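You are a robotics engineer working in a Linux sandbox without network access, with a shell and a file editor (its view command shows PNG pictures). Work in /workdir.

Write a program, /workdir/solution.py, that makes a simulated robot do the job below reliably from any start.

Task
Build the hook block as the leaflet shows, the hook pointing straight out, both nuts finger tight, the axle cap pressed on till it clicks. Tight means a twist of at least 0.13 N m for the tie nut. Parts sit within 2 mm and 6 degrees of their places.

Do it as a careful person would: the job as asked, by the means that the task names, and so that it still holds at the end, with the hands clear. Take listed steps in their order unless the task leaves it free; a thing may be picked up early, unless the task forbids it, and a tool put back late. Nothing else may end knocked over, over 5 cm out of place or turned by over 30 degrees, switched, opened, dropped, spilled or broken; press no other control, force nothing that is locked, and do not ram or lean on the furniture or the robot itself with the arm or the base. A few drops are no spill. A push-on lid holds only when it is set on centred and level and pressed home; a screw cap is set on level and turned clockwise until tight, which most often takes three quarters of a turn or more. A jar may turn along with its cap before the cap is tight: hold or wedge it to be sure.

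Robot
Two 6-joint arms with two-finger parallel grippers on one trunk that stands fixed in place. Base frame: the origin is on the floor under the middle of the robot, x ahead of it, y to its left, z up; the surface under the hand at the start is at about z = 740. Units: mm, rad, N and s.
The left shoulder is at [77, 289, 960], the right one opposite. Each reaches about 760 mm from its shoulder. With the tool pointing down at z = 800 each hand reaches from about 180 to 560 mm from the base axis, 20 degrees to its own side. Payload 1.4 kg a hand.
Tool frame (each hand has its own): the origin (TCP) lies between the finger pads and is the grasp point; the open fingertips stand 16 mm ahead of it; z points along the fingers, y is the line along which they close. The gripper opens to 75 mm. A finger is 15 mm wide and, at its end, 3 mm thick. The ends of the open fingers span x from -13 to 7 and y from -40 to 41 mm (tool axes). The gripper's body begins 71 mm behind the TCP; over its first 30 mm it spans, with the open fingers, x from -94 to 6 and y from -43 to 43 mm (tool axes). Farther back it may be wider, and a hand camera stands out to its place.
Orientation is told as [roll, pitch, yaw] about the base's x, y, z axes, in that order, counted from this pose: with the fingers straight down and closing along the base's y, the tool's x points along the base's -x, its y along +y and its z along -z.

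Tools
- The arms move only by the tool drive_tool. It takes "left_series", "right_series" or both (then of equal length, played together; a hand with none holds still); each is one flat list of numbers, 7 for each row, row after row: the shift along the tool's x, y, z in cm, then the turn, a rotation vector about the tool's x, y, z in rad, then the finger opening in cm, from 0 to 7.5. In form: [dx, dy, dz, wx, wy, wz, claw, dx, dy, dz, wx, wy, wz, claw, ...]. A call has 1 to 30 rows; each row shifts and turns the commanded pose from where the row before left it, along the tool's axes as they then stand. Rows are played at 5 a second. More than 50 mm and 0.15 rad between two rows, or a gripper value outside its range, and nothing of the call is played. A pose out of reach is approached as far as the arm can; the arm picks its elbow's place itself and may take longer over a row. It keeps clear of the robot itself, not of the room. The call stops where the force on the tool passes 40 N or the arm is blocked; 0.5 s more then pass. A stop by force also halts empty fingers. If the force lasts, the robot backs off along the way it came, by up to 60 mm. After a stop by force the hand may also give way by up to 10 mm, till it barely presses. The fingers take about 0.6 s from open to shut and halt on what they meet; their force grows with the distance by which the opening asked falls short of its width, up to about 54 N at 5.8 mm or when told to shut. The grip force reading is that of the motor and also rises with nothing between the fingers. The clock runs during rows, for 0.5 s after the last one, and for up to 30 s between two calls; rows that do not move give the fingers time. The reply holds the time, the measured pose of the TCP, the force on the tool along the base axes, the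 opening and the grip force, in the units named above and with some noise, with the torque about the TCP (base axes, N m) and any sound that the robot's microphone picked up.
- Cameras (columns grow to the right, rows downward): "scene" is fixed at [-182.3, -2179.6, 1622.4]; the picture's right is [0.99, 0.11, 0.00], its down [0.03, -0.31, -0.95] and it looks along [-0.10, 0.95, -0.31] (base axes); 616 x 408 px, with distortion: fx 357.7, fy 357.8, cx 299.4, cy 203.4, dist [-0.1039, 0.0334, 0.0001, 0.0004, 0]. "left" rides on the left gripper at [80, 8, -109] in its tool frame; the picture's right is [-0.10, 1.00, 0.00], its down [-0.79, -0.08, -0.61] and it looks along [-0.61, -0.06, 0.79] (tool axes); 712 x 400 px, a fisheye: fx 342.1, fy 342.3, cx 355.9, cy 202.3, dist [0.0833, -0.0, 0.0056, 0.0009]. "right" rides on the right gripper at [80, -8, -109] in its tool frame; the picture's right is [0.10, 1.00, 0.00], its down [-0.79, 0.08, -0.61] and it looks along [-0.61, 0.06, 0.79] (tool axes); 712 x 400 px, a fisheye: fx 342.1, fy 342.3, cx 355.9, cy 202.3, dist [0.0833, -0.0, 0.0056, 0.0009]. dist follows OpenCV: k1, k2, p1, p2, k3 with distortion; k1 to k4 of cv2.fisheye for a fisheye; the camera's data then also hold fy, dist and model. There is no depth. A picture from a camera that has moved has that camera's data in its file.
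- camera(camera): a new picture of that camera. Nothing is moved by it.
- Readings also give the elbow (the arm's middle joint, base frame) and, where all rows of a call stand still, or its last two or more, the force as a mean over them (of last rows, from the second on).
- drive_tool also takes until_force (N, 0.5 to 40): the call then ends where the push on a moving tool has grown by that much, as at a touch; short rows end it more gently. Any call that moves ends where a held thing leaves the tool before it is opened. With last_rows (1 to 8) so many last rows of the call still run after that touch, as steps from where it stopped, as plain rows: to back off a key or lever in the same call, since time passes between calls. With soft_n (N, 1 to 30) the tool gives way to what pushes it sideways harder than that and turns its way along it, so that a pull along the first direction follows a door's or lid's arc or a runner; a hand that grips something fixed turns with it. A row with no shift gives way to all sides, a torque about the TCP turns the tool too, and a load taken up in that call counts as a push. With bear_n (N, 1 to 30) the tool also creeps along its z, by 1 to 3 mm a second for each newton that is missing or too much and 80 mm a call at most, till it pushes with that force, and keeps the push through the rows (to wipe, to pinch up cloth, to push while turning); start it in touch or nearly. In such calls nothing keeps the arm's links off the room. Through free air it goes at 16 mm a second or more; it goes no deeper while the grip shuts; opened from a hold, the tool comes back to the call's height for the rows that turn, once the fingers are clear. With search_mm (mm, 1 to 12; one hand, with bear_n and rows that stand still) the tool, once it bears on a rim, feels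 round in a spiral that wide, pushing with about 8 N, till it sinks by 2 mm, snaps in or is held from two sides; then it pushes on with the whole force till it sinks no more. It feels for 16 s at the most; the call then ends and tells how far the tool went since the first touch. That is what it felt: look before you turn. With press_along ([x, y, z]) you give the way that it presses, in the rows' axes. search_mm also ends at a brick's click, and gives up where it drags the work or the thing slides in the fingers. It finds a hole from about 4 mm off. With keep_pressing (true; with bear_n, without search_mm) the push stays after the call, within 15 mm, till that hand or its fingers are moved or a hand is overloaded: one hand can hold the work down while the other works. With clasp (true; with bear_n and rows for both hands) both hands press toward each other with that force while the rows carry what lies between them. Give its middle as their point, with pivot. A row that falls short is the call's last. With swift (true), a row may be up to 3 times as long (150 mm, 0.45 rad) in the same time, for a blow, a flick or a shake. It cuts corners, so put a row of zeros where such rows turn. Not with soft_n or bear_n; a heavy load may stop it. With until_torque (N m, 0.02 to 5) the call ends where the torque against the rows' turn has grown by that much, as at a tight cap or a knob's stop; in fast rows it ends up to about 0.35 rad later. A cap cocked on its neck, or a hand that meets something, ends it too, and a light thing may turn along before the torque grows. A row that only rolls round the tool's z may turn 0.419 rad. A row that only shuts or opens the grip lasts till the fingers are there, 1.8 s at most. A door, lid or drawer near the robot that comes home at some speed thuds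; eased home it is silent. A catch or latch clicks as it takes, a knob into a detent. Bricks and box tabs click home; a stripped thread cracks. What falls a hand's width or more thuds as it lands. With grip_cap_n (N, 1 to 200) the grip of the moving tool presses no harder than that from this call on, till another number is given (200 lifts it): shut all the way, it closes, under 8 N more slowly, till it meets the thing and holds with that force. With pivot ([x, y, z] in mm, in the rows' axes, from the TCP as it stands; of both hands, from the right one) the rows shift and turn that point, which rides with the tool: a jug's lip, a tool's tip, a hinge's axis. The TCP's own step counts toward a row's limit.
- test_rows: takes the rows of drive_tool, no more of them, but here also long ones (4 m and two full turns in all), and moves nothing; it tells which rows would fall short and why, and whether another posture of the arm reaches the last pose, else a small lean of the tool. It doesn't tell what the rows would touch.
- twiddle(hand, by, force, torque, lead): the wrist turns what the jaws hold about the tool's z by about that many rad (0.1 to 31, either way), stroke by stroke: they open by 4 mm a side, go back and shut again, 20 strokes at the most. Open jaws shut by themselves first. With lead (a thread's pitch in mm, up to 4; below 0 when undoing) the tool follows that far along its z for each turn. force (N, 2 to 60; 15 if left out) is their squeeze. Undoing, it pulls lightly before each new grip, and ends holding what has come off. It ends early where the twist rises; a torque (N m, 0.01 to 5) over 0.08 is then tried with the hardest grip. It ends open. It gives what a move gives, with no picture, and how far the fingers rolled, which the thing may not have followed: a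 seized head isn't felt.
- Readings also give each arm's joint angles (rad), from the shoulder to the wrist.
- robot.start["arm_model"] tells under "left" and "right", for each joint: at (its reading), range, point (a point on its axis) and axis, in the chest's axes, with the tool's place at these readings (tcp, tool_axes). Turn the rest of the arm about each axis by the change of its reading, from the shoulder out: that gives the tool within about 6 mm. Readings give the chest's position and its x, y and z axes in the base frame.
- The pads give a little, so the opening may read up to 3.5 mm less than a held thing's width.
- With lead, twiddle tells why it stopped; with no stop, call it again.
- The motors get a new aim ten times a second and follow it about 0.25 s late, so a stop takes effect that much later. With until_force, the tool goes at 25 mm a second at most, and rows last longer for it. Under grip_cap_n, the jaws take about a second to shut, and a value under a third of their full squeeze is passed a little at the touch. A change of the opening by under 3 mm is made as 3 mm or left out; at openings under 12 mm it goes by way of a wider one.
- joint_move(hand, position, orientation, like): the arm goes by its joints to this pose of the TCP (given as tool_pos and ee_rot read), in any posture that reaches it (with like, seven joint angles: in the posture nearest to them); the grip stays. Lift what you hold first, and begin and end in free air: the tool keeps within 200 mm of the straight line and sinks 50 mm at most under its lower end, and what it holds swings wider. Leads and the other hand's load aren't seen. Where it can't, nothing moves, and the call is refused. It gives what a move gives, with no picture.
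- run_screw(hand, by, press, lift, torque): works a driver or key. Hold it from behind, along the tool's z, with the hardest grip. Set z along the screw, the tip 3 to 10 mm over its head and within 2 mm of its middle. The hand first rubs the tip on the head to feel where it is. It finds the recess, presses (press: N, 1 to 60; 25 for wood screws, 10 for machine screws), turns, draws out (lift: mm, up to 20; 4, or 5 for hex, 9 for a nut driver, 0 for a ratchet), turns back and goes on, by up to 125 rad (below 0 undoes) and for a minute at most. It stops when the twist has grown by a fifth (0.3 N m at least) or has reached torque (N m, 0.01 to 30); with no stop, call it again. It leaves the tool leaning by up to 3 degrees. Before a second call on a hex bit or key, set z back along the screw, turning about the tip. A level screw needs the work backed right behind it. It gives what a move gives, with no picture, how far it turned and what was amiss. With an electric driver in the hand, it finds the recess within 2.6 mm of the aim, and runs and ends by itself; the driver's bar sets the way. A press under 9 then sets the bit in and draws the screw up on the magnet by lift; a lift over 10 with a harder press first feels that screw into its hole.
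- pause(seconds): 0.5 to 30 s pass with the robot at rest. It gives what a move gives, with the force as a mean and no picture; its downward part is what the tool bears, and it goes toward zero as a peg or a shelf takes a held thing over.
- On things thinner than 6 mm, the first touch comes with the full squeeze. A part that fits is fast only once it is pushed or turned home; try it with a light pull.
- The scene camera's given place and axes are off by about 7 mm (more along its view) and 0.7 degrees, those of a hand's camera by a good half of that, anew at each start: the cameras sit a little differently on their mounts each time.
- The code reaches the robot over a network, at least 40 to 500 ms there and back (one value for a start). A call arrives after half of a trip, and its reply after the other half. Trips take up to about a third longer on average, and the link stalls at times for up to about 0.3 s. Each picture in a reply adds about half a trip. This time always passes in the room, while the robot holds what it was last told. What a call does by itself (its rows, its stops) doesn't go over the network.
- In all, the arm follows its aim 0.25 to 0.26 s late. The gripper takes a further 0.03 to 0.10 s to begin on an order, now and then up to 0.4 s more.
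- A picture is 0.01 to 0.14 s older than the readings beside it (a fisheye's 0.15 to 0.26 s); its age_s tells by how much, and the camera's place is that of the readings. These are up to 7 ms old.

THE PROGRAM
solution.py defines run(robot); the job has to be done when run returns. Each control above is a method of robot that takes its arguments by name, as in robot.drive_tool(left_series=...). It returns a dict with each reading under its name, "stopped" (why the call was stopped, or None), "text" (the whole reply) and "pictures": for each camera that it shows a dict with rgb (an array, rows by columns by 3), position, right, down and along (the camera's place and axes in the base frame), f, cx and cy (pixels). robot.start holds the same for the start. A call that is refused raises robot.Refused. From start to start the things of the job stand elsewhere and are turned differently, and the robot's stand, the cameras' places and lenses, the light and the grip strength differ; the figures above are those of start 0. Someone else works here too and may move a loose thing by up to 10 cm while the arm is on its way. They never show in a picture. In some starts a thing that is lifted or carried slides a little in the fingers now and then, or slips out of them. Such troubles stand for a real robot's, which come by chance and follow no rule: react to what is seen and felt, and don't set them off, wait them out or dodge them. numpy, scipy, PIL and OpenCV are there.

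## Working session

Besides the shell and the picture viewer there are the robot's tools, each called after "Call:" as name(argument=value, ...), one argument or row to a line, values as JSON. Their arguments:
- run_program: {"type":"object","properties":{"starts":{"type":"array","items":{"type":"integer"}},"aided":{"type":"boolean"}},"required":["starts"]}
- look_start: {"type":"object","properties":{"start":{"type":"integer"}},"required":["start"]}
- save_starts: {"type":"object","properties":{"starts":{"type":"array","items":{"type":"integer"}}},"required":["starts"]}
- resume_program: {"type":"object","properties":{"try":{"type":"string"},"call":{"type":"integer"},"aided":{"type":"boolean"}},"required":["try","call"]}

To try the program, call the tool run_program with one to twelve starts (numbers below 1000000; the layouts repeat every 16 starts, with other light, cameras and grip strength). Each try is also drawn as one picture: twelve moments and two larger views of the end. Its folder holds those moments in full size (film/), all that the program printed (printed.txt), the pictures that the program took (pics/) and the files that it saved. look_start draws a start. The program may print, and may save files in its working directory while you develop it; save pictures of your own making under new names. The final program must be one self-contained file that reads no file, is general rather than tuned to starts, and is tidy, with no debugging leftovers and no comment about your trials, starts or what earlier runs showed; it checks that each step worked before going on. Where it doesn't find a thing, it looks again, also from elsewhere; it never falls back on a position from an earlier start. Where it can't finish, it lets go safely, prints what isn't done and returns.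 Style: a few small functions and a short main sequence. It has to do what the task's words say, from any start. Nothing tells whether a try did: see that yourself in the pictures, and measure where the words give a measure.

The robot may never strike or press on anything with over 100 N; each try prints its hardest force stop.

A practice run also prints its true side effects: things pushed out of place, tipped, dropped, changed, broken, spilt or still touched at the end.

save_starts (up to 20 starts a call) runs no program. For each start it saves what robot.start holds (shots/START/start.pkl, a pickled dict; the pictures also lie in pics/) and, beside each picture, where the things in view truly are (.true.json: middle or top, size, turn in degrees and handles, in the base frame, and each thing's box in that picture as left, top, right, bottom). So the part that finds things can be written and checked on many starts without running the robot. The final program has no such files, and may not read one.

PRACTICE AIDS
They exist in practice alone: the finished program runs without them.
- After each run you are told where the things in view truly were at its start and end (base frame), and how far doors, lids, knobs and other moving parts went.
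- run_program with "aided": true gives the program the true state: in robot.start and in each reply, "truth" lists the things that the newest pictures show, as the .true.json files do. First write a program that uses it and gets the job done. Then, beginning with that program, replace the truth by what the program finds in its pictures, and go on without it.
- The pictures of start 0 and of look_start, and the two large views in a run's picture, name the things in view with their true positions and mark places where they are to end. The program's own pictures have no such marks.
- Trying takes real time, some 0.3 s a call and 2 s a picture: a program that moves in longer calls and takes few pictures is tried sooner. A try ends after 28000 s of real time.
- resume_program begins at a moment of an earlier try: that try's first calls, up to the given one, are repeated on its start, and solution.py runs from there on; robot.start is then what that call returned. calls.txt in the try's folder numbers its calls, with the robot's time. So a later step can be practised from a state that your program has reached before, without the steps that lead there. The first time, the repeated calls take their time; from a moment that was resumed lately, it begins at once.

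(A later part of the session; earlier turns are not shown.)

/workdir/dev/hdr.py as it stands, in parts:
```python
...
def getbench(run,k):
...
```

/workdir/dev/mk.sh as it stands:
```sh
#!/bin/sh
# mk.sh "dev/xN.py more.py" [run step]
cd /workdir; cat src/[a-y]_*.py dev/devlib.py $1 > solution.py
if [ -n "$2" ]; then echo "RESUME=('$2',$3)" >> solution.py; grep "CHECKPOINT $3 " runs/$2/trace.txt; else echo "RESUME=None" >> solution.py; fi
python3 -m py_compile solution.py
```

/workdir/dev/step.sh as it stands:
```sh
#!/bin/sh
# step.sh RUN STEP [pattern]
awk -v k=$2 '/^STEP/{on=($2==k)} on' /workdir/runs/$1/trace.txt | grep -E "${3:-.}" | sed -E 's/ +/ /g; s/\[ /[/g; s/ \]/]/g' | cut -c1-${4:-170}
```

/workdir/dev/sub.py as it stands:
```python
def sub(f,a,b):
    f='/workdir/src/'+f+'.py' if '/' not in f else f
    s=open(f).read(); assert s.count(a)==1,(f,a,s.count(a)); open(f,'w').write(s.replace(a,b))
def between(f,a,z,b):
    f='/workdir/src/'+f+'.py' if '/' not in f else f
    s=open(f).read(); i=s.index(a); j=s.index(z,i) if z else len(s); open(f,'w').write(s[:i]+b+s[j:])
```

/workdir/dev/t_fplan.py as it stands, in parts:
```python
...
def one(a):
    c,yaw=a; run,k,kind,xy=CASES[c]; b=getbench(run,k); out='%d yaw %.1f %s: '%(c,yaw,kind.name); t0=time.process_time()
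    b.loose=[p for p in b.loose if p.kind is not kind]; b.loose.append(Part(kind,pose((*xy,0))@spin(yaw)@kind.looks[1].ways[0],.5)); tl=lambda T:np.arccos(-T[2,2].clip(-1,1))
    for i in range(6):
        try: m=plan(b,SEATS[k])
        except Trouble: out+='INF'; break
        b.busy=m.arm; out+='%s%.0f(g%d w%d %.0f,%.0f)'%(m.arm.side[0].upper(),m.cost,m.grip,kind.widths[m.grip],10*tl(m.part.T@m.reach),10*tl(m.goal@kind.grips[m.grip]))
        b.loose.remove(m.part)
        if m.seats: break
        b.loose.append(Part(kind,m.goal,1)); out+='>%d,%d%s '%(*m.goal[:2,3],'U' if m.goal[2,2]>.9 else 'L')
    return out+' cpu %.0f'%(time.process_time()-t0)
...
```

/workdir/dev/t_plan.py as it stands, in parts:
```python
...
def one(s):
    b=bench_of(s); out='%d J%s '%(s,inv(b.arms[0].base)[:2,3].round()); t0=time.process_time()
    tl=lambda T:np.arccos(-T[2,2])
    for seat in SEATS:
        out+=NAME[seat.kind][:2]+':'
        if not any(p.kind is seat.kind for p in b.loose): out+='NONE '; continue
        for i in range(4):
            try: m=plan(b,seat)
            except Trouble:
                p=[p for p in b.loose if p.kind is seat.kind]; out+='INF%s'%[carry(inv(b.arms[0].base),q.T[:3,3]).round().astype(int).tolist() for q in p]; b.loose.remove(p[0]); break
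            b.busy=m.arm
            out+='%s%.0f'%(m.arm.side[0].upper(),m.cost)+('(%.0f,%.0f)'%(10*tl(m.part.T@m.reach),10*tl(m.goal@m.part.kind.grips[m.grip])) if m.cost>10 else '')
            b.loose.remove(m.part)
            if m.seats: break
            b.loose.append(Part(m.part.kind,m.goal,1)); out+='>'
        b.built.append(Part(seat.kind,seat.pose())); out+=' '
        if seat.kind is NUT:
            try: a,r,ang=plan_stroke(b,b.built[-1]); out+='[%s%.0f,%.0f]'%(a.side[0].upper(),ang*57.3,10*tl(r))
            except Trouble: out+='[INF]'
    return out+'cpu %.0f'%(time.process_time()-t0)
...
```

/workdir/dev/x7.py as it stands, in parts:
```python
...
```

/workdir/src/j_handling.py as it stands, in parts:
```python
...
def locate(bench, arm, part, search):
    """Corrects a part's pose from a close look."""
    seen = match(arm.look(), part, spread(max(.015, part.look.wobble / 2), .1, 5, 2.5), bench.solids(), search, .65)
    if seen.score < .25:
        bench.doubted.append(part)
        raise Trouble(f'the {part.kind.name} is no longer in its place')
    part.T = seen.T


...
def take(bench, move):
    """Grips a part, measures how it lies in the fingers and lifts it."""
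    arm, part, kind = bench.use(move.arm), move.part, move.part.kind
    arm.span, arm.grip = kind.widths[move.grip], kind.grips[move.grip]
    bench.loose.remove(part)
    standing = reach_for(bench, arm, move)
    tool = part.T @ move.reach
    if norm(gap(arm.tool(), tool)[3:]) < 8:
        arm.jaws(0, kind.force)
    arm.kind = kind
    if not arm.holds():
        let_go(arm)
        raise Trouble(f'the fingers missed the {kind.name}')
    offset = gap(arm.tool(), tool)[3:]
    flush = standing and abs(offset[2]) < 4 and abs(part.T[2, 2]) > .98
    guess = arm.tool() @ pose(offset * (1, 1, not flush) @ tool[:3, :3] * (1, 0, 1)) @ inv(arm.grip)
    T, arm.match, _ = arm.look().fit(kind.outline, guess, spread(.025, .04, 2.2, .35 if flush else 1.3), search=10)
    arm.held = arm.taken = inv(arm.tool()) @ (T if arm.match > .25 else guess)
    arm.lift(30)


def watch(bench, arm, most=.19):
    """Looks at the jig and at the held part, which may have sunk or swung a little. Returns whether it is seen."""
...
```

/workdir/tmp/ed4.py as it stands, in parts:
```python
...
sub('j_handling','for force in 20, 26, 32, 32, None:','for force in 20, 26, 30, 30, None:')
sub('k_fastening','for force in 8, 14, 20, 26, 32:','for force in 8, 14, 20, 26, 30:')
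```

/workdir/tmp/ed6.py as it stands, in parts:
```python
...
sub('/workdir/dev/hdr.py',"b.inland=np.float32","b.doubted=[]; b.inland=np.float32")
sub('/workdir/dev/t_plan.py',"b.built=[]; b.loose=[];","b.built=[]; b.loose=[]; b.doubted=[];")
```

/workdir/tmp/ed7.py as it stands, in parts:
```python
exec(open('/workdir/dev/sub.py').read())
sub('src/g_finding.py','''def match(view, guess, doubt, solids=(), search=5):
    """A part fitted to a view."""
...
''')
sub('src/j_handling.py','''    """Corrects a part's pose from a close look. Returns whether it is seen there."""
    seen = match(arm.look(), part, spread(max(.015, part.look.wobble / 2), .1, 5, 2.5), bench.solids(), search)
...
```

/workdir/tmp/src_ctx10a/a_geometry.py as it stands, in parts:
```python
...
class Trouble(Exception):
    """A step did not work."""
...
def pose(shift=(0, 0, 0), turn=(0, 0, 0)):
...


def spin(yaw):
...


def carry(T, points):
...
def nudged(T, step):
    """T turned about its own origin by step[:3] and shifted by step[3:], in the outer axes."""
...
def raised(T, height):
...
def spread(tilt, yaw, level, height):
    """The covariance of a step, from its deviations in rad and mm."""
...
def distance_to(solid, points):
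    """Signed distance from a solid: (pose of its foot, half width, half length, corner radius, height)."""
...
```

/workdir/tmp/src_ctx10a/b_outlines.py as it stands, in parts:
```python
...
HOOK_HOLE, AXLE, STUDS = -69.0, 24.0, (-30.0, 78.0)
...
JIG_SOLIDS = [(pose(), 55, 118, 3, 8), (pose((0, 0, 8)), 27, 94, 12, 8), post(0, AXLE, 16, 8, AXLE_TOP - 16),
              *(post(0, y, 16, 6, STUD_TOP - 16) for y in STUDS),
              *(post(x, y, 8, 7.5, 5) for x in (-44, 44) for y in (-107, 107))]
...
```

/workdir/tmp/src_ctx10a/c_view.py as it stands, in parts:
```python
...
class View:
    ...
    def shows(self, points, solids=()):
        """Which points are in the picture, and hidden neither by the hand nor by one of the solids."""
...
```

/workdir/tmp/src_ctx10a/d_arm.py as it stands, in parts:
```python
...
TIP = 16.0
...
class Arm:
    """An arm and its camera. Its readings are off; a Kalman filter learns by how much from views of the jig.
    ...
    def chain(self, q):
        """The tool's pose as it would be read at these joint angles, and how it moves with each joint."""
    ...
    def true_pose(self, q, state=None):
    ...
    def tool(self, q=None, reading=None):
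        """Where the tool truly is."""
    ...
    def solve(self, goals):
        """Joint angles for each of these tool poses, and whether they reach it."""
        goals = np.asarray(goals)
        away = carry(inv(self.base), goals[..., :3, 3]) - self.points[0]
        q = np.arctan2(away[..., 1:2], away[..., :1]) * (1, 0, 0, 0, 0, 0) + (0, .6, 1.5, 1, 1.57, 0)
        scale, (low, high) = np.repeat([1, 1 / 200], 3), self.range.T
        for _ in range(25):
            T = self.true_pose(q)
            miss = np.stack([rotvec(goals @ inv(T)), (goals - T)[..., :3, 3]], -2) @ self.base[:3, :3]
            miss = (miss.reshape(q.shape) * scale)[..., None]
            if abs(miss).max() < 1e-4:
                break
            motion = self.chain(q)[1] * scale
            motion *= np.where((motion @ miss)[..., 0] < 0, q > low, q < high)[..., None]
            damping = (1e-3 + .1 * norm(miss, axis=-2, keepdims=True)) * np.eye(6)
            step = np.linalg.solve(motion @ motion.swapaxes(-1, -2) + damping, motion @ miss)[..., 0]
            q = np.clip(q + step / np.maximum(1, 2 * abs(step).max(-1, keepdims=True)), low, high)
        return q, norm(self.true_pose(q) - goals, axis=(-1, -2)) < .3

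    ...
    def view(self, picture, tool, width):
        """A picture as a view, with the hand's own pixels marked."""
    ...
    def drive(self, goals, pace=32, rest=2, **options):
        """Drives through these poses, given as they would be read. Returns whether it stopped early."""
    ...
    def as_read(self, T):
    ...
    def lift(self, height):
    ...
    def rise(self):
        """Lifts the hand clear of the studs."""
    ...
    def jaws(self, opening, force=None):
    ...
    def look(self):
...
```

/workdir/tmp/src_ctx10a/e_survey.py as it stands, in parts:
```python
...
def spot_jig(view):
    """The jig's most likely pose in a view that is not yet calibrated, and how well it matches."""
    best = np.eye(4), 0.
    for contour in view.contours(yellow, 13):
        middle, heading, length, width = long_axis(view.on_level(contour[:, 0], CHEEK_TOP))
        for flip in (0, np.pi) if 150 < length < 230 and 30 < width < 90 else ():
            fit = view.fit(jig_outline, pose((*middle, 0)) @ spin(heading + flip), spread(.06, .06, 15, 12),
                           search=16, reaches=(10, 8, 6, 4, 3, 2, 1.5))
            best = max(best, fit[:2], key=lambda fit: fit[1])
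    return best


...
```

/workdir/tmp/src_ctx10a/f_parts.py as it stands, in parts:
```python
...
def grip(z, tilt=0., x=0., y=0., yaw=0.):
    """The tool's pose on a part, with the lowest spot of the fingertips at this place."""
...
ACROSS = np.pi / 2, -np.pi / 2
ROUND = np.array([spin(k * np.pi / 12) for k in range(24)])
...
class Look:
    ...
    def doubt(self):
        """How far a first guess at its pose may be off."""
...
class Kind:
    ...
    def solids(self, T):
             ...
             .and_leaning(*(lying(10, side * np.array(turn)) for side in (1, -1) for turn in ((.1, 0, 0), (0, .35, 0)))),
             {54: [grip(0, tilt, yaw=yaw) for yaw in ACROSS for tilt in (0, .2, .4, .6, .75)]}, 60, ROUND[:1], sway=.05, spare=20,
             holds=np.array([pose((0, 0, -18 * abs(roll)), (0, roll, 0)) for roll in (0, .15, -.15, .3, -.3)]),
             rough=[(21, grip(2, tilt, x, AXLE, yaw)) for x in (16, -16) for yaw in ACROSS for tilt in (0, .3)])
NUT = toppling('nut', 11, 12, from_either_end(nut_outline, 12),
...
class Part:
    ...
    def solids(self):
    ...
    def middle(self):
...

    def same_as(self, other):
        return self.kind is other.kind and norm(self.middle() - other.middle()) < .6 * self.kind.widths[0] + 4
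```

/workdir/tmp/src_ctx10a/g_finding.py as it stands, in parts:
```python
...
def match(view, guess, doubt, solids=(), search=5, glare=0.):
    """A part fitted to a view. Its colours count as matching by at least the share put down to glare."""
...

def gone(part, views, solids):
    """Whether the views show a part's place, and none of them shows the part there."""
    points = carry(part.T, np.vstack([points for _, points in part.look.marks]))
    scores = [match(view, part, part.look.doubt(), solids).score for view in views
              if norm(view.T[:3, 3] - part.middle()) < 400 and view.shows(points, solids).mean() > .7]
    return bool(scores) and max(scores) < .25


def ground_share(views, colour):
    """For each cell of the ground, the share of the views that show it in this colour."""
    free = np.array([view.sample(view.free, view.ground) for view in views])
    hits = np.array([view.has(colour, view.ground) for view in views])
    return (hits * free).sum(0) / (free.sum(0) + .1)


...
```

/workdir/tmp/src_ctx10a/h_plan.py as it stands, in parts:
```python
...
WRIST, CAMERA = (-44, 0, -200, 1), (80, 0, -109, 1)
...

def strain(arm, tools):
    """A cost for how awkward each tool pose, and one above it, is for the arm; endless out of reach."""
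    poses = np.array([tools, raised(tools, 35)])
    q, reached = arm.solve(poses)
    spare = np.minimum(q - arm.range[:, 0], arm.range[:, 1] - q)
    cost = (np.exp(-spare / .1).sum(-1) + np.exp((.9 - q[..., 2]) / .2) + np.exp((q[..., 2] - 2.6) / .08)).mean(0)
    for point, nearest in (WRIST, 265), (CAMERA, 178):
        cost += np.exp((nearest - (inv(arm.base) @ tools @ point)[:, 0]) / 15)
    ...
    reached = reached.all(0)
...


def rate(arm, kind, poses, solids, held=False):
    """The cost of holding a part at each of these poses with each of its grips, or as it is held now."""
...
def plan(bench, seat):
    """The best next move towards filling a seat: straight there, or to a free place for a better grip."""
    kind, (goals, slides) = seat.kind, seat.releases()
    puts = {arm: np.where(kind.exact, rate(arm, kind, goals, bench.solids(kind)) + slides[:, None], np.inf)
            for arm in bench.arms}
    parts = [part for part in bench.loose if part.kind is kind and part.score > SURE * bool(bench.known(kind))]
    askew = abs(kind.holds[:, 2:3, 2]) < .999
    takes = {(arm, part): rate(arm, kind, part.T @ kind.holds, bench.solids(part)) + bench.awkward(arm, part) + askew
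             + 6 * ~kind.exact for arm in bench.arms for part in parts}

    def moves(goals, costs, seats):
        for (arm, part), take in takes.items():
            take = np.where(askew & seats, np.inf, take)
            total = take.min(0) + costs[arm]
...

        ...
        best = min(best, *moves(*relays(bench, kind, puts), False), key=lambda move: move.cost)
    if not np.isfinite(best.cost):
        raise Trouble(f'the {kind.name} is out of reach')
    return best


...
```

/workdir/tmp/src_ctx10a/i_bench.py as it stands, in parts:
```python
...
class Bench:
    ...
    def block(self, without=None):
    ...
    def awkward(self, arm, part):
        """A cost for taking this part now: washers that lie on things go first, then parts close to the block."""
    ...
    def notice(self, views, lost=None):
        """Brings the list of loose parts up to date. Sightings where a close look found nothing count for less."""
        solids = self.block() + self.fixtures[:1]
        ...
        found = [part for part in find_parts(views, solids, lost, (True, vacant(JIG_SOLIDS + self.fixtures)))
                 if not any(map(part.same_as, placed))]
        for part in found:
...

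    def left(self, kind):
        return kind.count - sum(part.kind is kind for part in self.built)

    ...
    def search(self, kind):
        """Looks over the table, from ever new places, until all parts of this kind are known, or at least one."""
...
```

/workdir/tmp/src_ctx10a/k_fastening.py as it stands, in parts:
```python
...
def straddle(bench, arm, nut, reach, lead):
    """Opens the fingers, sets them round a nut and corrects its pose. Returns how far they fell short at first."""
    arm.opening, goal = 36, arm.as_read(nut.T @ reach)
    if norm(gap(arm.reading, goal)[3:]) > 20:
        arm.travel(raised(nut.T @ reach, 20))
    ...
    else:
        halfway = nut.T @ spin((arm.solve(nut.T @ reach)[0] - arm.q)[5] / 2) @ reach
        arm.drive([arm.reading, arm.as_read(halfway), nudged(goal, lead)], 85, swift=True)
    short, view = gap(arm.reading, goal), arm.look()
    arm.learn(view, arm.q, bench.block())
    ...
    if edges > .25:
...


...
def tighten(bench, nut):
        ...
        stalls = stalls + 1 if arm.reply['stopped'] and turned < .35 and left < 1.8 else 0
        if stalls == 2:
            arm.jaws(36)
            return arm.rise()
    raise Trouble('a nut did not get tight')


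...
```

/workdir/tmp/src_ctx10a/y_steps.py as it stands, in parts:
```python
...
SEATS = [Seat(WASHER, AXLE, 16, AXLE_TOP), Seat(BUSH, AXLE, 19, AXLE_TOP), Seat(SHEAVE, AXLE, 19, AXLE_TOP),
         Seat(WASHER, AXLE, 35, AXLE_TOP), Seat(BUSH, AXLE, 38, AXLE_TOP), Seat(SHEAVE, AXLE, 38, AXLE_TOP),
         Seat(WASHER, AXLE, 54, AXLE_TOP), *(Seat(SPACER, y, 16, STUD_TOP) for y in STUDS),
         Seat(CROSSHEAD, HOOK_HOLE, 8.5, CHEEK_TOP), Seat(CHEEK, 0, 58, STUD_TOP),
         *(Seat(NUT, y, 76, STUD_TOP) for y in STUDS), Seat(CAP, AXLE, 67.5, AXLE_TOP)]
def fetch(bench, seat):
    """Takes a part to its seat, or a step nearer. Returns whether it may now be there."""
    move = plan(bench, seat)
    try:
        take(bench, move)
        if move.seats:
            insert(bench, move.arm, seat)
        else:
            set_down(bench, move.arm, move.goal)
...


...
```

```bash
cd /workdir && cat > tmp/ed8.py <<'E'
exec(open('/workdir/dev/sub.py').read())
sub('d_arm','''        away = carry(inv(self.base), goals[..., :3, 3]) - self.points[0]
        q = np.arctan2(away[..., 1:2], away[..., :1]) * (1, 0, 0, 0, 0, 0) + (0, .6, 1.5, 1, 1.57, 0)
''','''        x, y = np.moveaxis((inv(self.base) @ goals)[..., :2, :], -2, 0)
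        away, across = x[..., 3] + 1j * y[..., 3] - complex(*self.points[0, :2]), y[..., 1] - 1j * x[..., 1]
        q = np.tile([0, .6, 1.5, 1, 1.57, 0], away.shape + (1,))
        q[..., 0], q[..., 5] = -self.sign * np.angle([away, away / across])
''')
sub('k_fastening','''    """Opens the fingers, sets them round a nut and corrects its pose. Returns how far they fell short at first."""
    arm.opening, goal = 36, arm.as_read(nut.T @ reach)
''','''    """Sets the open fingers round a nut and corrects its pose. Returns how far they fell short at first."""
    arm.opening, goal = 36, arm.as_read(nut.T @ reach)
''')
sub('k_fastening','''        halfway = nut.T @ spin((arm.solve(nut.T @ reach)[0] - arm.q)[5] / 2) @ reach
        arm.drive([arm.reading, arm.as_read(halfway), nudged(goal, lead)], 85, swift=True)
''','''        halfway = nut.T @ spin(arm.sign * (arm.q - arm.solve(nut.T @ reach)[0])[5] / 2) @ reach
        arm.drive([arm.as_read(halfway), nudged(goal, lead)], 85, swift=True)
''')
sub('k_fastening','''        if stalls == 2:
            arm.jaws(36)
            return arm.rise()
''','''        arm.jaws(36)
        if stalls == 2:
            return arm.rise()
''')
sub('j_handling','''    arm.held = arm.taken = inv(arm.tool()) @ (T if arm.match > .25 else guess)
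    arm.lift(30)
''','''    arm.held = arm.taken = inv(arm.tool()) @ (T if arm.match > .25 else guess)
    arm.lift(30)
    if not arm.holds():
        raise Trouble(f'the {kind.name} left the fingers')
''')
sub('j_handling','''    """Corrects a part's pose from a close look."""
    seen = match(arm.look(), part, spread(max(.015, part.look.wobble / 2), .1, 5, 2.5), bench.solids(), search, .65)
    if seen.score < .25:
        bench.doubted.append(part)
        raise Trouble(f'the {part.kind.name} is no longer in its place')
    part.T = seen.T
''','''    """Corrects a part's pose from a close look, unless something hides it."""
    seen = match(arm.look(), part, spread(max(.015, part.look.wobble / 2), .1, 5, 2.5), bench.solids(), search, .65)
    if seen.score > .25:
        part.T = seen.T
    elif in_sight(seen.view, part, bench.block()):
        bench.doubted.append(part)
        raise Trouble(f'the {part.kind.name} is no longer in its place')
''')
between('g_finding','def gone(','def ground_share','''def in_sight(view, part, solids):
    points = carry(part.T, np.vstack([points for _, points in part.look.marks]))
    return norm(view.T[:3, 3] - part.middle()) < 400 and view.shows(points, solids).mean() > .6


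def gone(part, views, solids):
    """Whether the views show a part's place, and none of them shows the part there."""
    scores = [match(view, part, part.look.doubt(), solids).score for view in views if in_sight(view, part, solids)]
    return bool(scores) and max(scores) < .25


''')
sub('f_parts','''    def same_as(self, other):''','''    def sunken(self):
        """Whether it would have to lie within the jig's plate."""
        T, half_width, _, _, height = self.solids()[0]
        x, y, z = carry(T, (0, 0, height / 2))
        return z - min(half_width, height / 2) < 5 and distance_to(JIG_SOLIDS[0], (x, y, 4)) < 0

    def same_as(self, other):''')
sub('i_bench','''                 if not any(map(part.same_as, placed))]''','''                 if not part.sunken() and not any(map(part.same_as, placed))]''')
sub('f_parts','''             {54: [grip(0, tilt, yaw=yaw) for yaw in ACROSS for tilt in (0, .2, .4, .6, .75)]}, 60, ROUND[:1], sway=.05, spare=20,
             holds=np.array([pose((0, 0, -18 * abs(roll)), (0, roll, 0)) for roll in (0, .15, -.15, .3, -.3)]),
             rough=[(21, grip(2, tilt, x, AXLE, yaw)) for x in (16, -16) for yaw in ACROSS for tilt in (0, .3)])''',
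'''             {54: [grip(0, tilt, yaw=yaw) for yaw in ACROSS for tilt in (0, .2, .4)]}, 60, ROUND[:1], sway=.05, spare=20,
             holds=np.array([pose((0, 0, -18 * abs(roll)), (0, roll, 0)) for roll in np.linspace(-.3, .3, 9)]),
             rough=[*((54, grip(0, tilt, yaw=yaw)) for yaw in ACROSS for tilt in (.6, .75)),
                    *((21, grip(2, tilt, x, AXLE, yaw)) for x in (16, -16) for yaw in ACROSS for tilt in (0, .3))])''')
sub('h_plan','''def strain(arm, tools):''','''def blindness(tools, solids):
    """A cost for the tool poses on the way to which the camera would not see past the solids."""
    sight = np.linspace(tools @ (0, 0, TIP - 5, 1), raised(tools, 40) @ CAMERA, 20)[3:, ..., :3]
    return 4 * np.any([distance_to(solid, sight).min(0) < 6 for solid in solids], axis=0)


def strain(arm, tools):''')
sub('h_plan','''    askew = abs(kind.holds[:, 2:3, 2]) < .999
    takes = {(arm, part): rate(arm, kind, part.T @ kind.holds, bench.solids(part)) + bench.awkward(arm, part) + askew
             + 6 * ~kind.exact for arm in bench.arms for part in parts}
''','''    askew = (norm(kind.holds[:, :2, 2], axis=1, keepdims=True) / .15) ** 3
    takes = {(arm, part): rate(arm, kind, part.T @ kind.holds, bench.solids(part)) + bench.awkward(arm, part) + askew
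             + blindness(part.T @ kind.holds[:, None] @ kind.grips, bench.block()) + 6 * ~kind.exact
             for arm in bench.arms for part in parts}
''')
sub('h_plan','''np.where(askew & seats, np.inf, take)''','''np.where((askew > .01) & seats, np.inf, take)''')
sub('h_plan','''    if not np.isfinite(best.cost):
        raise Trouble(f'the {kind.name} is out of reach')
    return best
''','''    return best
''')
sub('y_steps','''    move = plan(bench, seat)
    try:
''','''    move = plan(bench, seat)
    if not np.isfinite(move.cost):
        bench.doubt(move.part)
        return False
    try:
''')
sub('j_handling','''        bench.doubted.append(part)
''','''        bench.doubt(part)
''')
sub('i_bench','''    def left(self, kind):''','''    def doubt(self, part):
        """Forgets a part that is not there or cannot be reached."""
        self.loose = [other for other in self.loose if other is not part]
        self.doubted.append(part)

    def left(self, kind):''')
sub('i_bench','''Sightings where a close look found nothing count for less.''','''Sightings at doubted places count for less.''')
sub('dev/t_plan.py',"try: m=plan(b,seat)\n","try:\n                m=plan(b,seat)\n                if not np.isfinite(m.cost): raise Trouble\n")
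sub('dev/t_fplan.py',"try: m=plan(b,SEATS[k])\n","try:\n            m=plan(b,SEATS[k])\n            if not np.isfinite(m.cost): raise Trouble\n")
E
python3 tmp/ed8.py && cat > dev/t.py <<'E'
exec(open('/workdir/dev/hdr.py').read())
b=getbench('042_start69',12); rng=np.random.default_rng(0)
old=open('tmp/src_ctx10a/d_arm.py').read(); ns=dict(globals()); exec(old,ns)
for a in b.arms:
    q=rng.uniform([-1.3,-.2,.4,-.5,.9,-1.95],[1.3,1.4,2.7,1.43,2.2,1.95],(4000,6)); T=a.true_pose(q); ok=(T[:,2,2]<-.5)&(T[:,2,3]>0)&(T[:,2,3]<250); q,T=q[ok],T[ok]
    for name,f in ('old',ns['Arm'].solve),('new',Arm.solve):
        t=time.time(); s,r=f(a,T); print(a.side,name,len(q),r.mean(),(norm(s-q,axis=1)<.01).mean(),round(time.time()-t,2))
a=b.arms[1]; a.q=np.array([1.04, 0.625, 1.644, 0.948, 1.597, -2.051]); a.reading=a.chain(a.q)[0]; print(a.solve(raised(a.tool(),30)))
E
python3 dev/t.py; time python3 dev/t_plan.py "range(1,17)" 2>&1 | cut -c1-260
```

```text
right old 1332 0.993993993993994 0.993993993993994 0.4
right new 1332 0.9954954954954955 0.9954954954954955 0.4
left old 1305 0.8950191570881226 0.8950191570881226 0.4
left new 1305 0.9923371647509579 0.9923371647509579 0.39
(array([ 1.07,  0.59,  1.57,  1.06,  1.63, -1.96]), np.False_)
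1 J[381. -44.] wa:L8 bu:L6 sh:L6 wa:L5 bu:R8 sh:L6 wa:L5 sp:L4 sp:R5 cr:R5 ch:R4 nu:L6 [R180,0]nu:R9 [R180,2]ca:R5 cpu 37
2 J[ 407. -124.] wa:L6 bu:R6 sh:R6 wa:R7 bu:R6 sh:L7 wa:L7 sp:R5 sp:R5 cr:R2 ch:R13(4,4)>R4 nu:R5 [R180,0]nu:R6 [R180,2]ca:R5 cpu 41
3 J[519. -72.] wa:L6 bu:R7 sh:R7 wa:L7 bu:R7 sh:L7 wa:L7 sp:R6 sp:R9 cr:R4 ch:R20(2,0)>R6 nu:R6 [R180,2]nu:R7 [R120,9]ca:R7 cpu 36
4 J[465. -58.] wa:R6 bu:R5 sh:L7 wa:L6 bu:L7 sh:L7 wa:L7 sp:R5 sp:NONE cr:R24(1,1)>R14(8,8)>R4 ch:R5 nu:R5 [R180,2]nu:R6 [R120,9]ca:R8 cpu 48
5 J[416. -47.] wa:R5 bu:R6 sh:L6 wa:R4 bu:NONE sh:L5 wa:L6 sp:R6 sp:L6 cr:R12(3,2)>R3 ch:R4 nu:R5 [R180,2]nu:R7 [L180,2]ca:R6 cpu 42
6 J[364. -72.] wa:L4 bu:L5 sh:L6 wa:L5 bu:L7 sh:L6 wa:L5 sp:R5 sp:L5 cr:R4 ch:R4 nu:R5 [R180,0]nu:R6 [R180,2]ca:R7 cpu 37
7 J[415. -51.] wa:L5 bu:L6 sh:L6 wa:L5 bu:L6 sh:L5 wa:L6 sp:L6 sp:R7 cr:R4 ch:R4 nu:R5 [R180,2]nu:R10(4,4) [L180,2]ca:R6 cpu 34
8 J[459. -70.] wa:L6 bu:R7 sh:L7 wa:L6 bu:L12(9,9) sh:L6 wa:L7 sp:R6 sp:L8 cr:R5 ch:R6 nu:R5 [R180,2]nu:R6 [R120,9]ca:R9 cpu 31
9 J[ 414. -147.] wa:R5 bu:R4 sh:R7 wa:L6 bu:R6 sh:L7 wa:L6 sp:R5 sp:R5 cr:R4 ch:R4 nu:R5 [R180,0]nu:R5 [R180,2]ca:R5 cpu 34
10 J[357. -88.] wa:L5 bu:L5 sh:L6 wa:L5 bu:L6 sh:L5 wa:R7 sp:L5 sp:L6 cr:R4 ch:R4 nu:R5 [R180,0]nu:R9 [R180,2]ca:R6 cpu 36
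11 J[ 427. -119.] wa:R6 bu:R5 sh:R6 wa:R5 bu:L7 sh:L6 wa:R5 sp:R5 sp:L8 cr:R4 ch:R5 nu:R5 [R180,0]nu:R5 [R180,2]ca:R5 cpu 34
12 J[389. -79.] wa:R3 bu:R6 sh:L6 wa:R5 bu:L7 sh:L5 wa:L6 sp:R4 sp:R6 cr:R3 ch:R5 nu:R5 [R180,2]nu:R5 [R180,2]ca:R7 cpu 34
13 J[450. -58.] wa:L6 bu:L6 sh:L6 wa:L5 bu:L6 sh:L5 wa:R7 sp:L6 sp:L5 cr:R4 ch:R16(2,0)>R6 nu:R6 [R120,9]nu:L6 [L180,2]ca:L7 cpu 37
14 J[463. -81.] wa:L7 bu:R6 sh:R6 wa:L6 bu:L8 sh:L6 wa:R8 sp:R5 sp:R6 cr:R4 ch:R14(1,0)>R5 nu:R5 [R180,2]nu:R6 [R120,9]ca:R6 cpu 37
15 J[ 379. -180.] wa:L6 bu:R5 sh:R6 wa:R3 bu:R7 sh:L7 wa:L6 sp:R5 sp:R6 cr:R4 ch:R4 nu:R5 [R180,0]nu:R7 [R180,0]ca:R7 cpu 32
16 J[ 415. -119.] wa:L5 bu:R6 sh:R6 wa:L7 bu:L7 sh:L6 wa:L6 sp:R5 sp:R6 cr:R4 ch:R7 nu:R5 [R180,0]nu:R5 [R180,2]ca:R5 cpu 32
real	4m57.772s
user	9m37.420s
sys	0m4.872s
```

```bash
cd /workdir && cat > dev/t_ins.py <<'E'
import glob,re,sys,numpy as np,collections
np.set_printoptions(linewidth=200,suppress=True,precision=1)
R=[]
for f in sorted(sum((glob.glob(f'/workdir/runs/{p}_start*/trace.txt') for p in sys.argv[1:]),[])):
    cur=None
    for l in open(f):
        w=l.split()
        if not w: continue
        vec=lambda key:np.array(re.search(key+r' \[(.*?)\]',l)[1].split(),float)
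        if w[0]=='STEP': step=int(w[1]); kind=w[2]
        elif w[0]=='plan': cur=dict(run=f.split('/')[3],step=step,kind=kind,side=w[1],cost=float(w[2]),tilts=re.search(r'tilts (\S+ \S+)',l)[1],stirs=0,err=None,match=None,jig=[]); R.append(cur)
        elif w[0]=='took': cur['match']=float(w[2])
        elif w[0]=='watch' and 'true-est' in l and not cur['stirs']: cur['err']=vec('true-est'); cur['jig']=float(w[3]) if w[2]=='jig' else 0; cur['moved']=vec('moved')
        elif w[0].startswith('stir'): cur['stirs']+=1
R=[r for r in R if r['stirs']]
C=collections.defaultdict(list)
for r in R: C[r['kind'],r['side']].append(r)
for k in sorted(C):
    S=C[k]; E=np.array([r['err'] for r in S if r['err'] is not None]); print(k,len(S),'stirs',np.bincount([min(r['stirs'],5) for r in S],minlength=6)[1:],'err mean',E.mean(0),'sd',E.std(0))
for r in R:
    if r['stirs']>2: print(r['run'],r['step'],r['kind'],r['side'],r['tilts'],'match',r['match'],'jig',r['jig'],'err',r['err'],'moved',r['moved'],'stirs',r['stirs'])
E
python3 dev/t_ins.py 038 039 040 041 042
```

```text
('axle', 'right') 18 stirs [18  0  0  0  0] err mean [0.1 0.3 0.4] sd [0.4 0.5 0.7]
('bush', 'left') 23 stirs [21  0  0  0  2] err mean [ 0.1 -0.2  0.4] sd [0.5 0.5 0.7]
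('bush', 'right') 28 stirs [25  3  0  0  0] err mean [-0.2  0.1  0.6] sd [0.5 0.4 0.7]
('crosshead', 'left') 1 stirs [1 0 0 0 0] err mean [ 0.1 -1.4 -0.2] sd [0. 0. 0.]
('crosshead', 'right') 25 stirs [24  1  0  0  0] err mean [ 0.4  0.2 -0.2] sd [0.3 0.6 0.4]
('drilled', 'left') 2 stirs [0 0 1 1 0] err mean [0.1 1.1 0.4] sd [0.4 5.1 2.9]
('drilled', 'right') 17 stirs [17  0  0  0  0] err mean [ 0.1  0.  -0.7] sd [0.3 1.  0.4]
('nut', 'left') 4 stirs [4 0 0 0 0] err mean [ 0.2 -0.4  0.4] sd [0.5 0.5 0.2]
('nut', 'right') 41 stirs [40  0  0  0  1] err mean [0.1 0.2 0.4] sd [0.6 0.8 0.8]
('sheave', 'left') 31 stirs [29  2  0  0  0] err mean [ 0.2  0.1 -0.3] sd [0.4 0.4 0.5]
('sheave', 'right') 16 stirs [15  1  0  0  0] err mean [ 0.  -0.1 -0.3] sd [0.4 0.3 0.3]
('spacer', 'left') 15 stirs [14  0  1  0  0] err mean [-0.1 -0.6  0.2] sd [0.4 0.5 1.3]
('spacer', 'right') 25 stirs [21  3  0  1  0] err mean [ 0.  -0.3  0.9] sd [0.6 0.7 1.1]
('washer', 'left') 55 stirs [44  3  5  0  3] err mean [0.  0.2 0.4] sd [0.7 1.2 1.1]
('washer', 'right') 22 stirs [20  1  1  0  0] err mean [-0.1 -0.3  0.5] sd [0.3 0.9 0.7]
040_start33 7 spacer left 0.40 0.40 match 0.51 jig 0.78 err [-0.5 -0.7 -0.7] moved [0. 0. 0. 0. 0. 0.] stirs 3
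040_start33 10 drilled left 0.40 0.40 match 0.48 jig 0.01 err [0.5 6.2 3.3] moved [ 1.  0. -1.  0.  0.  0.] stirs 3
041_start48 3 washer left 0.40 0.40 match 0.54 jig 0.62 err [ 0.5 -0.7 -0. ] moved [ 0. -1.  0.  0.  0.  0.] stirs 3
041_start51 0 washer left 0.31 0.75 match 0.34 jig 0.77 err [2.9 0.2 2.5] moved [0. 1. 0. 0. 0. 0.] stirs 7
041_start51 12 nut right 0.60 0.60 match 0.25 jig 0.7 err [ 1.8  4.1 -0.7] moved [0. 0. 0. 0. 0. 0.] stirs 6
041_start55 0 washer left 0.21 0.40 match 0.56 jig 0.77 err [-0.5  3.3  3.1] moved [ 0. -1.  0.  0.  0.  0.] stirs 3
041_start56 4 bush left 0.92 0.92 match 0.43 jig 0.75 err [ 0.8  0.7 -0.4] moved [0. 0. 0. 0. 0. 0.] stirs 7
041_start58 0 washer left 0.17 0.20 match 0.59 jig 0.85 err [0.4 2.6 3.3] moved [ 1. -1.  0.  0.  0.  0.] stirs 3
041_start61 0 washer left 0.39 0.40 match 0.66 jig 0.66 err [-2.2  3.6  3.8] moved [0. 0. 0. 0. 0. 0.] stirs 3
041_start62 8 spacer right 0.92 0.65 match 0.38 jig 0.79 err [ 1.6 -2.1 -1.4] moved [0. 0. 0. 0. 0. 0.] stirs 4
042_start66 6 washer left 0.58 0.60 match 0.36 jig 0.61 err [ 0.6 -0.9  0.3] moved [0. 1. 0. 0. 0. 0.] stirs 6
042_start66 10 drilled left 0.60 0.60 match 0.43 jig 0.23 err [-0.3 -4.  -2.5] moved [-1.  3.  1.  0.  0.  0.] stirs 4
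042_start69 0 washer right 0.41 0.40 match 0.64 jig 0.81 err [-0.1 -3.4  2.7] moved [0. 0. 0. 0. 0. 0.] stirs 3
042_start70 3 washer left 0.18 0.20 match 0.63 jig 0.76 err [ 0.4 -3.  -3. ] moved [ 0.  2.  1. -1.  0. -3.] stirs 5
042_start71 0 washer left 0.21 0.40 match 0.63 jig 0.73 err [-0.3  3.9  3.2] moved [0. 0. 0. 0. 0. 0.] stirs 3
042_start72 4 bush left 0.92 0.92 match 0.56 jig 0.75 err [ 1.2 -0.5  0.4] moved [ 0. -1.  0.  1.  0.  0.] stirs 6
```

```bash
cd /workdir && sh dev/step.sh 042_start72 4 . 150 | head -34 | cut -c1-140; python3 - <<'E'
import sys; sys.argv=['x','036','037','038','039','040','041','042']
import io,contextlib
with contextlib.redirect_stdout(io.StringIO()): exec(open('/workdir/dev/t_ins.py').read())
C=collections.defaultdict(list)
for r in R: C[round(float(r['tilts'].split()[1]),1)].append(min(r['stirs'],5))
for k in sorted(C): print(k,np.bincount(C[k],minlength=6)[1:])
E
```

```text
STEP 4 bush ['211760', '211760']
 plan left 11.9 at [269. 219. -0.] tilts 0.92 0.92 goal [0. 24. 46.] seats
 locate #160 [268.5 219. -2.] true-est [0.5 1. 2.] tilt 0/0
 locate #162 [267.8 219.8 -1.4] true-est [1.2 0.2 1.4] tilt 0/0
 press3 #168 tip [272.2 218.4 1.4] load [268.1 219.3 -2.7] F [-8.5, 1.9, 6.0] w 37.7 
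 jaws0 #169 tip [274.1 218.3 2.9] load [270.1 219.2 -1.3] F [6.1, -2.4, 5.7] w 22.6 
 took #170 0.56 off [0.1 -0.2 -0.1 2.7 0.3 -3.4] w 22.6 true-est [-1.4 -0.4 20.6] tilt 1/1
 watch #173 jig 0.75 [0.1 -0.5 0.2] at [-0.8 23.3 96.1] lean [-0.3 -0.] moved [0 -1 0 1 0 0] SLID true-est [1.8 -0.3 -0.1] tilt 1/0
 watch #178 jig 0.75 [-0. 0.3 -0.] at [-0.2 24.5 77.6] lean [0. 0.] moved [0 -1 0 1 0 0] true-est [1.2 -0.5 0.4] tilt 2/0
 stir0.7 #179 tip [7.1 24.4 76.3] load [0.2 24.7 72.4] F [-2.9, 4.1, 2.1] w 22.6 
 shift[0 0 -4] #180 tip [7.1 24.8 75.5] load [0.3 25.1 71.6] F [-3.8, 0.6, 7.3] w 22.6 
 watch #181 jig 0.75 [-0.4 -0.5 0.8] at [0. 24.2 72.6] lean [-0.3 -0.2] moved [0 -1 0 1 0 0] true-est [1. -0.2 0.4] tilt 1/0
 stir1.3 #182 tip [7.5 23.3 76.3] load [0.7 23.6 72.4] F [-5.9, 3.9, 6.1] w 22.6 
 shift[0 0 -2] #183 tip [7.5 23.5 75.5] load [0.7 23.8 71.6] F [-8.3, 4.9, 9.3] w 22.6 
 watch #184 jig 0.69 [-0.6 0. 0.7] at [0.2 23.9 72.2] lean [-0.7 -0.5] moved [0 -1 0 1 0 0] true-est [1.9 -0.8 0.8] tilt 1/1
 watch #187 jig 0.77 [-0.2 0.3 -0.8] at [0.4 23. 95.1] lean [0. -0.1] moved [0 -1 0 2 0 -1] SLID true-est [3.6 -0.9 -0.1] tilt 2/0
 watch #192 jig 0.71 [0. 0.1 -0.2] at [0.9 23.6 77.9] lean [0.2 0.1] moved [0 -1 0 2 0 -1] true-est [4.1 -0.6 0.1] tilt 2/0
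 stir0.7 #193 tip [12. 21.6 77.4] load [3.2 22. 73.7] F [-1.6, 1.9, 2.7] w 22.6 
 shift[0 0 -4] #194 tip [14.5 21.4 77.] load [5.7 21.7 73.2] F [-2.1, 2.9, 5.0] w 22.6 
 watch #195 jig 0.76 [0.7 0.1 0.9] at [6.5 21.8 74.3] lean [-1.4 0.8] moved [0 -1 0 2 0 -1] true-est [3.7 -0.9 -0.3] tilt 1/2
 watch #198 jig 0.78 [0.3 0.8 -0.4] at [-1.2 25.7 95.5] lean [0. 0.1] moved [0 -1 0 2 0 -1] true-est [4.2 -0.7 -0.5] tilt 2/0
 watch #200 jig 0.74 [0.1 -0.1 -0.1] at [-0.8 24.1 77.4] lean [0. 0.1] moved [0 -1 0 2 0 -1] true-est [3.8 -1.1 -0.4] tilt 2/0
 stir0.7 #201 tip [8.4 23.9 76.7] load [-0.5 24.3 73.1] F [-2.6, 3.8, 4.2] w 22.6 
 shift[0 0 -4] #202 tip [8.8 24.8 75.7] load [-0.1 25.2 72.] F [-5.8, 2.5, 8.9] w 22.6 
 watch #203 jig 0.56 [-1. -1.2 0.9] at [-1.1 23.5 73.1] lean [-0.7 -0.4] moved [0 -1 0 2 0 -1] true-est [3.2 -0.4 -0.1] tilt 1/1
 stir1.3 #204 tip [7.7 23.5 76.4] load [-1.1 24. 72.8] F [-5.0, 0.7, 9.8] w 22.6 
 shift[0 0 -2] #205 tip [7.7 23.2 76.2] load [-1.1 23.7 72.5] F [-6.0, 2.1, 10.2] w 22.6 
 watch #206 jig 0.72 [-0.5 0.2 0.4] at [-1.6 23.9 72.7] lean [-1. -1.1] moved [0 -1 0 2 0 -1] true-est [3.7 -0.8 0.3] tilt 2/1
 watch #209 jig 0.79 [0.1 0.3 -0.9] at [1. 23.3 95.7] lean [0.2 0.3] moved [0 -1 0 2 0 -3] SLID true-est [5. -0.4 -0.7] tilt 2/0
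 watch #214 jig 0.74 [0.1 -0.2 -0.3] at [1.6 23.9 77.5] lean [0.2 0.2] moved [0 -1 0 2 0 -2] true-est [5.3 -0.9 -0.5] tilt 2/0
 stir0.7 #215 tip [14.1 22.1 77.2] load [4. 22.6 73.8] F [-1.8, 1.6, 3.9] w 22.6 
 shift[0 0 -4] #216 tip [16.7 21.6 76.9] load [6.6 22. 73.3] F [-2.1, 2.3, 5.1] w 22.6 
 watch #217 jig 0.74 [0.2 -0.2 0.9] at [6.8 21.7 74.4] lean [-1.4 0.8] moved [0 -1 0 2 0 -2] true-est [5.4 -0.8 -0.4] tilt 1/2
TROUBLE the bush did not go on
0.0 [152   2   1   0   0]
0.2 [79  3  2  0  1]
0.4 [93  1  7  0  1]
0.5 [6 1 0 0 0]
0.6 [27  5  0  1  3]
0.7 [3 0 0 1 0]
0.8 [4 1 0 0 1]
0.9 [1 3 0 0 2]
```

```bash
cd /workdir && cat > tmp/ed9.py <<'E'
exec(open('/workdir/dev/sub.py').read())
sub('h_plan','''    puts = {arm: np.where(kind.exact, rate(arm, kind, goals, bench.solids(kind)) + slides[:, None], np.inf)
            for arm in bench.arms}
''','''    unsure = np.where(kind.exact, 70 * (1 + kind.grips[:, 2, 2]) ** 2, np.inf)
    puts = {arm: rate(arm, kind, goals, bench.solids(kind)) + slides[:, None] + unsure for arm in bench.arms}
''')
E
python3 tmp/ed9.py && time python3 dev/t_plan.py "[3,4,8,13]" 2>&1 | cut -c1-260; python3 dev/t_fplan.py "[1]"; sh dev/mk.sh "dev/x7.py"
```

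```text
3 J[519. -72.] wa:L8 bu:R7 sh:R8 wa:L9 bu:R7 sh:L9 wa:L9 sp:R9 sp:R15(8,8) cr:R4 ch:R20(2,0)>R6 nu:R6 [R180,2]nu:R8 [R120,9]ca:R7 cpu 61
4 J[465. -58.] wa:R6 bu:R6 sh:L8 wa:L7 bu:L7 sh:L9 wa:L7 sp:R5 sp:NONE cr:R24(1,1)>R15(8,8)>R4 ch:R5 nu:R5 [R180,2]nu:R6 [R120,9]ca:R9 cpu 50
8 J[459. -70.] wa:L6 bu:R7 sh:L7 wa:L7 bu:L20(9,9)>R6 sh:L6 wa:L7 sp:R6 sp:L13(8,8) cr:R5 ch:R6 nu:R5 [R180,2]nu:R6 [R120,9]ca:R10 cpu 86
13 J[450. -58.] wa:L6 bu:L6 sh:L6 wa:L6 bu:L6 sh:L5 wa:R8 sp:R6 sp:L6 cr:R4 ch:R16(2,0)>R6 nu:R6 [R120,9]nu:L6 [L180,2]ca:L7 cpu 37
1 yaw 0.0 spacer: R12(g8 w20 9,6) cpu 2
1 yaw 0.8 spacer: R29(g10 w20 4,4)>-170,78L R13(g8 w20 9,6) cpu 58
1 yaw 1.6 spacer: R25(g16 w42 5,0)>-160,41L R12(g8 w20 9,6) cpu 31
1 yaw 2.4 spacer: R27(g14 w42 7,1)>-160,81L R12(g8 w20 9,6) cpu 32
real	2m17.982s
user	3m50.318s
sys	0m4.448s
```

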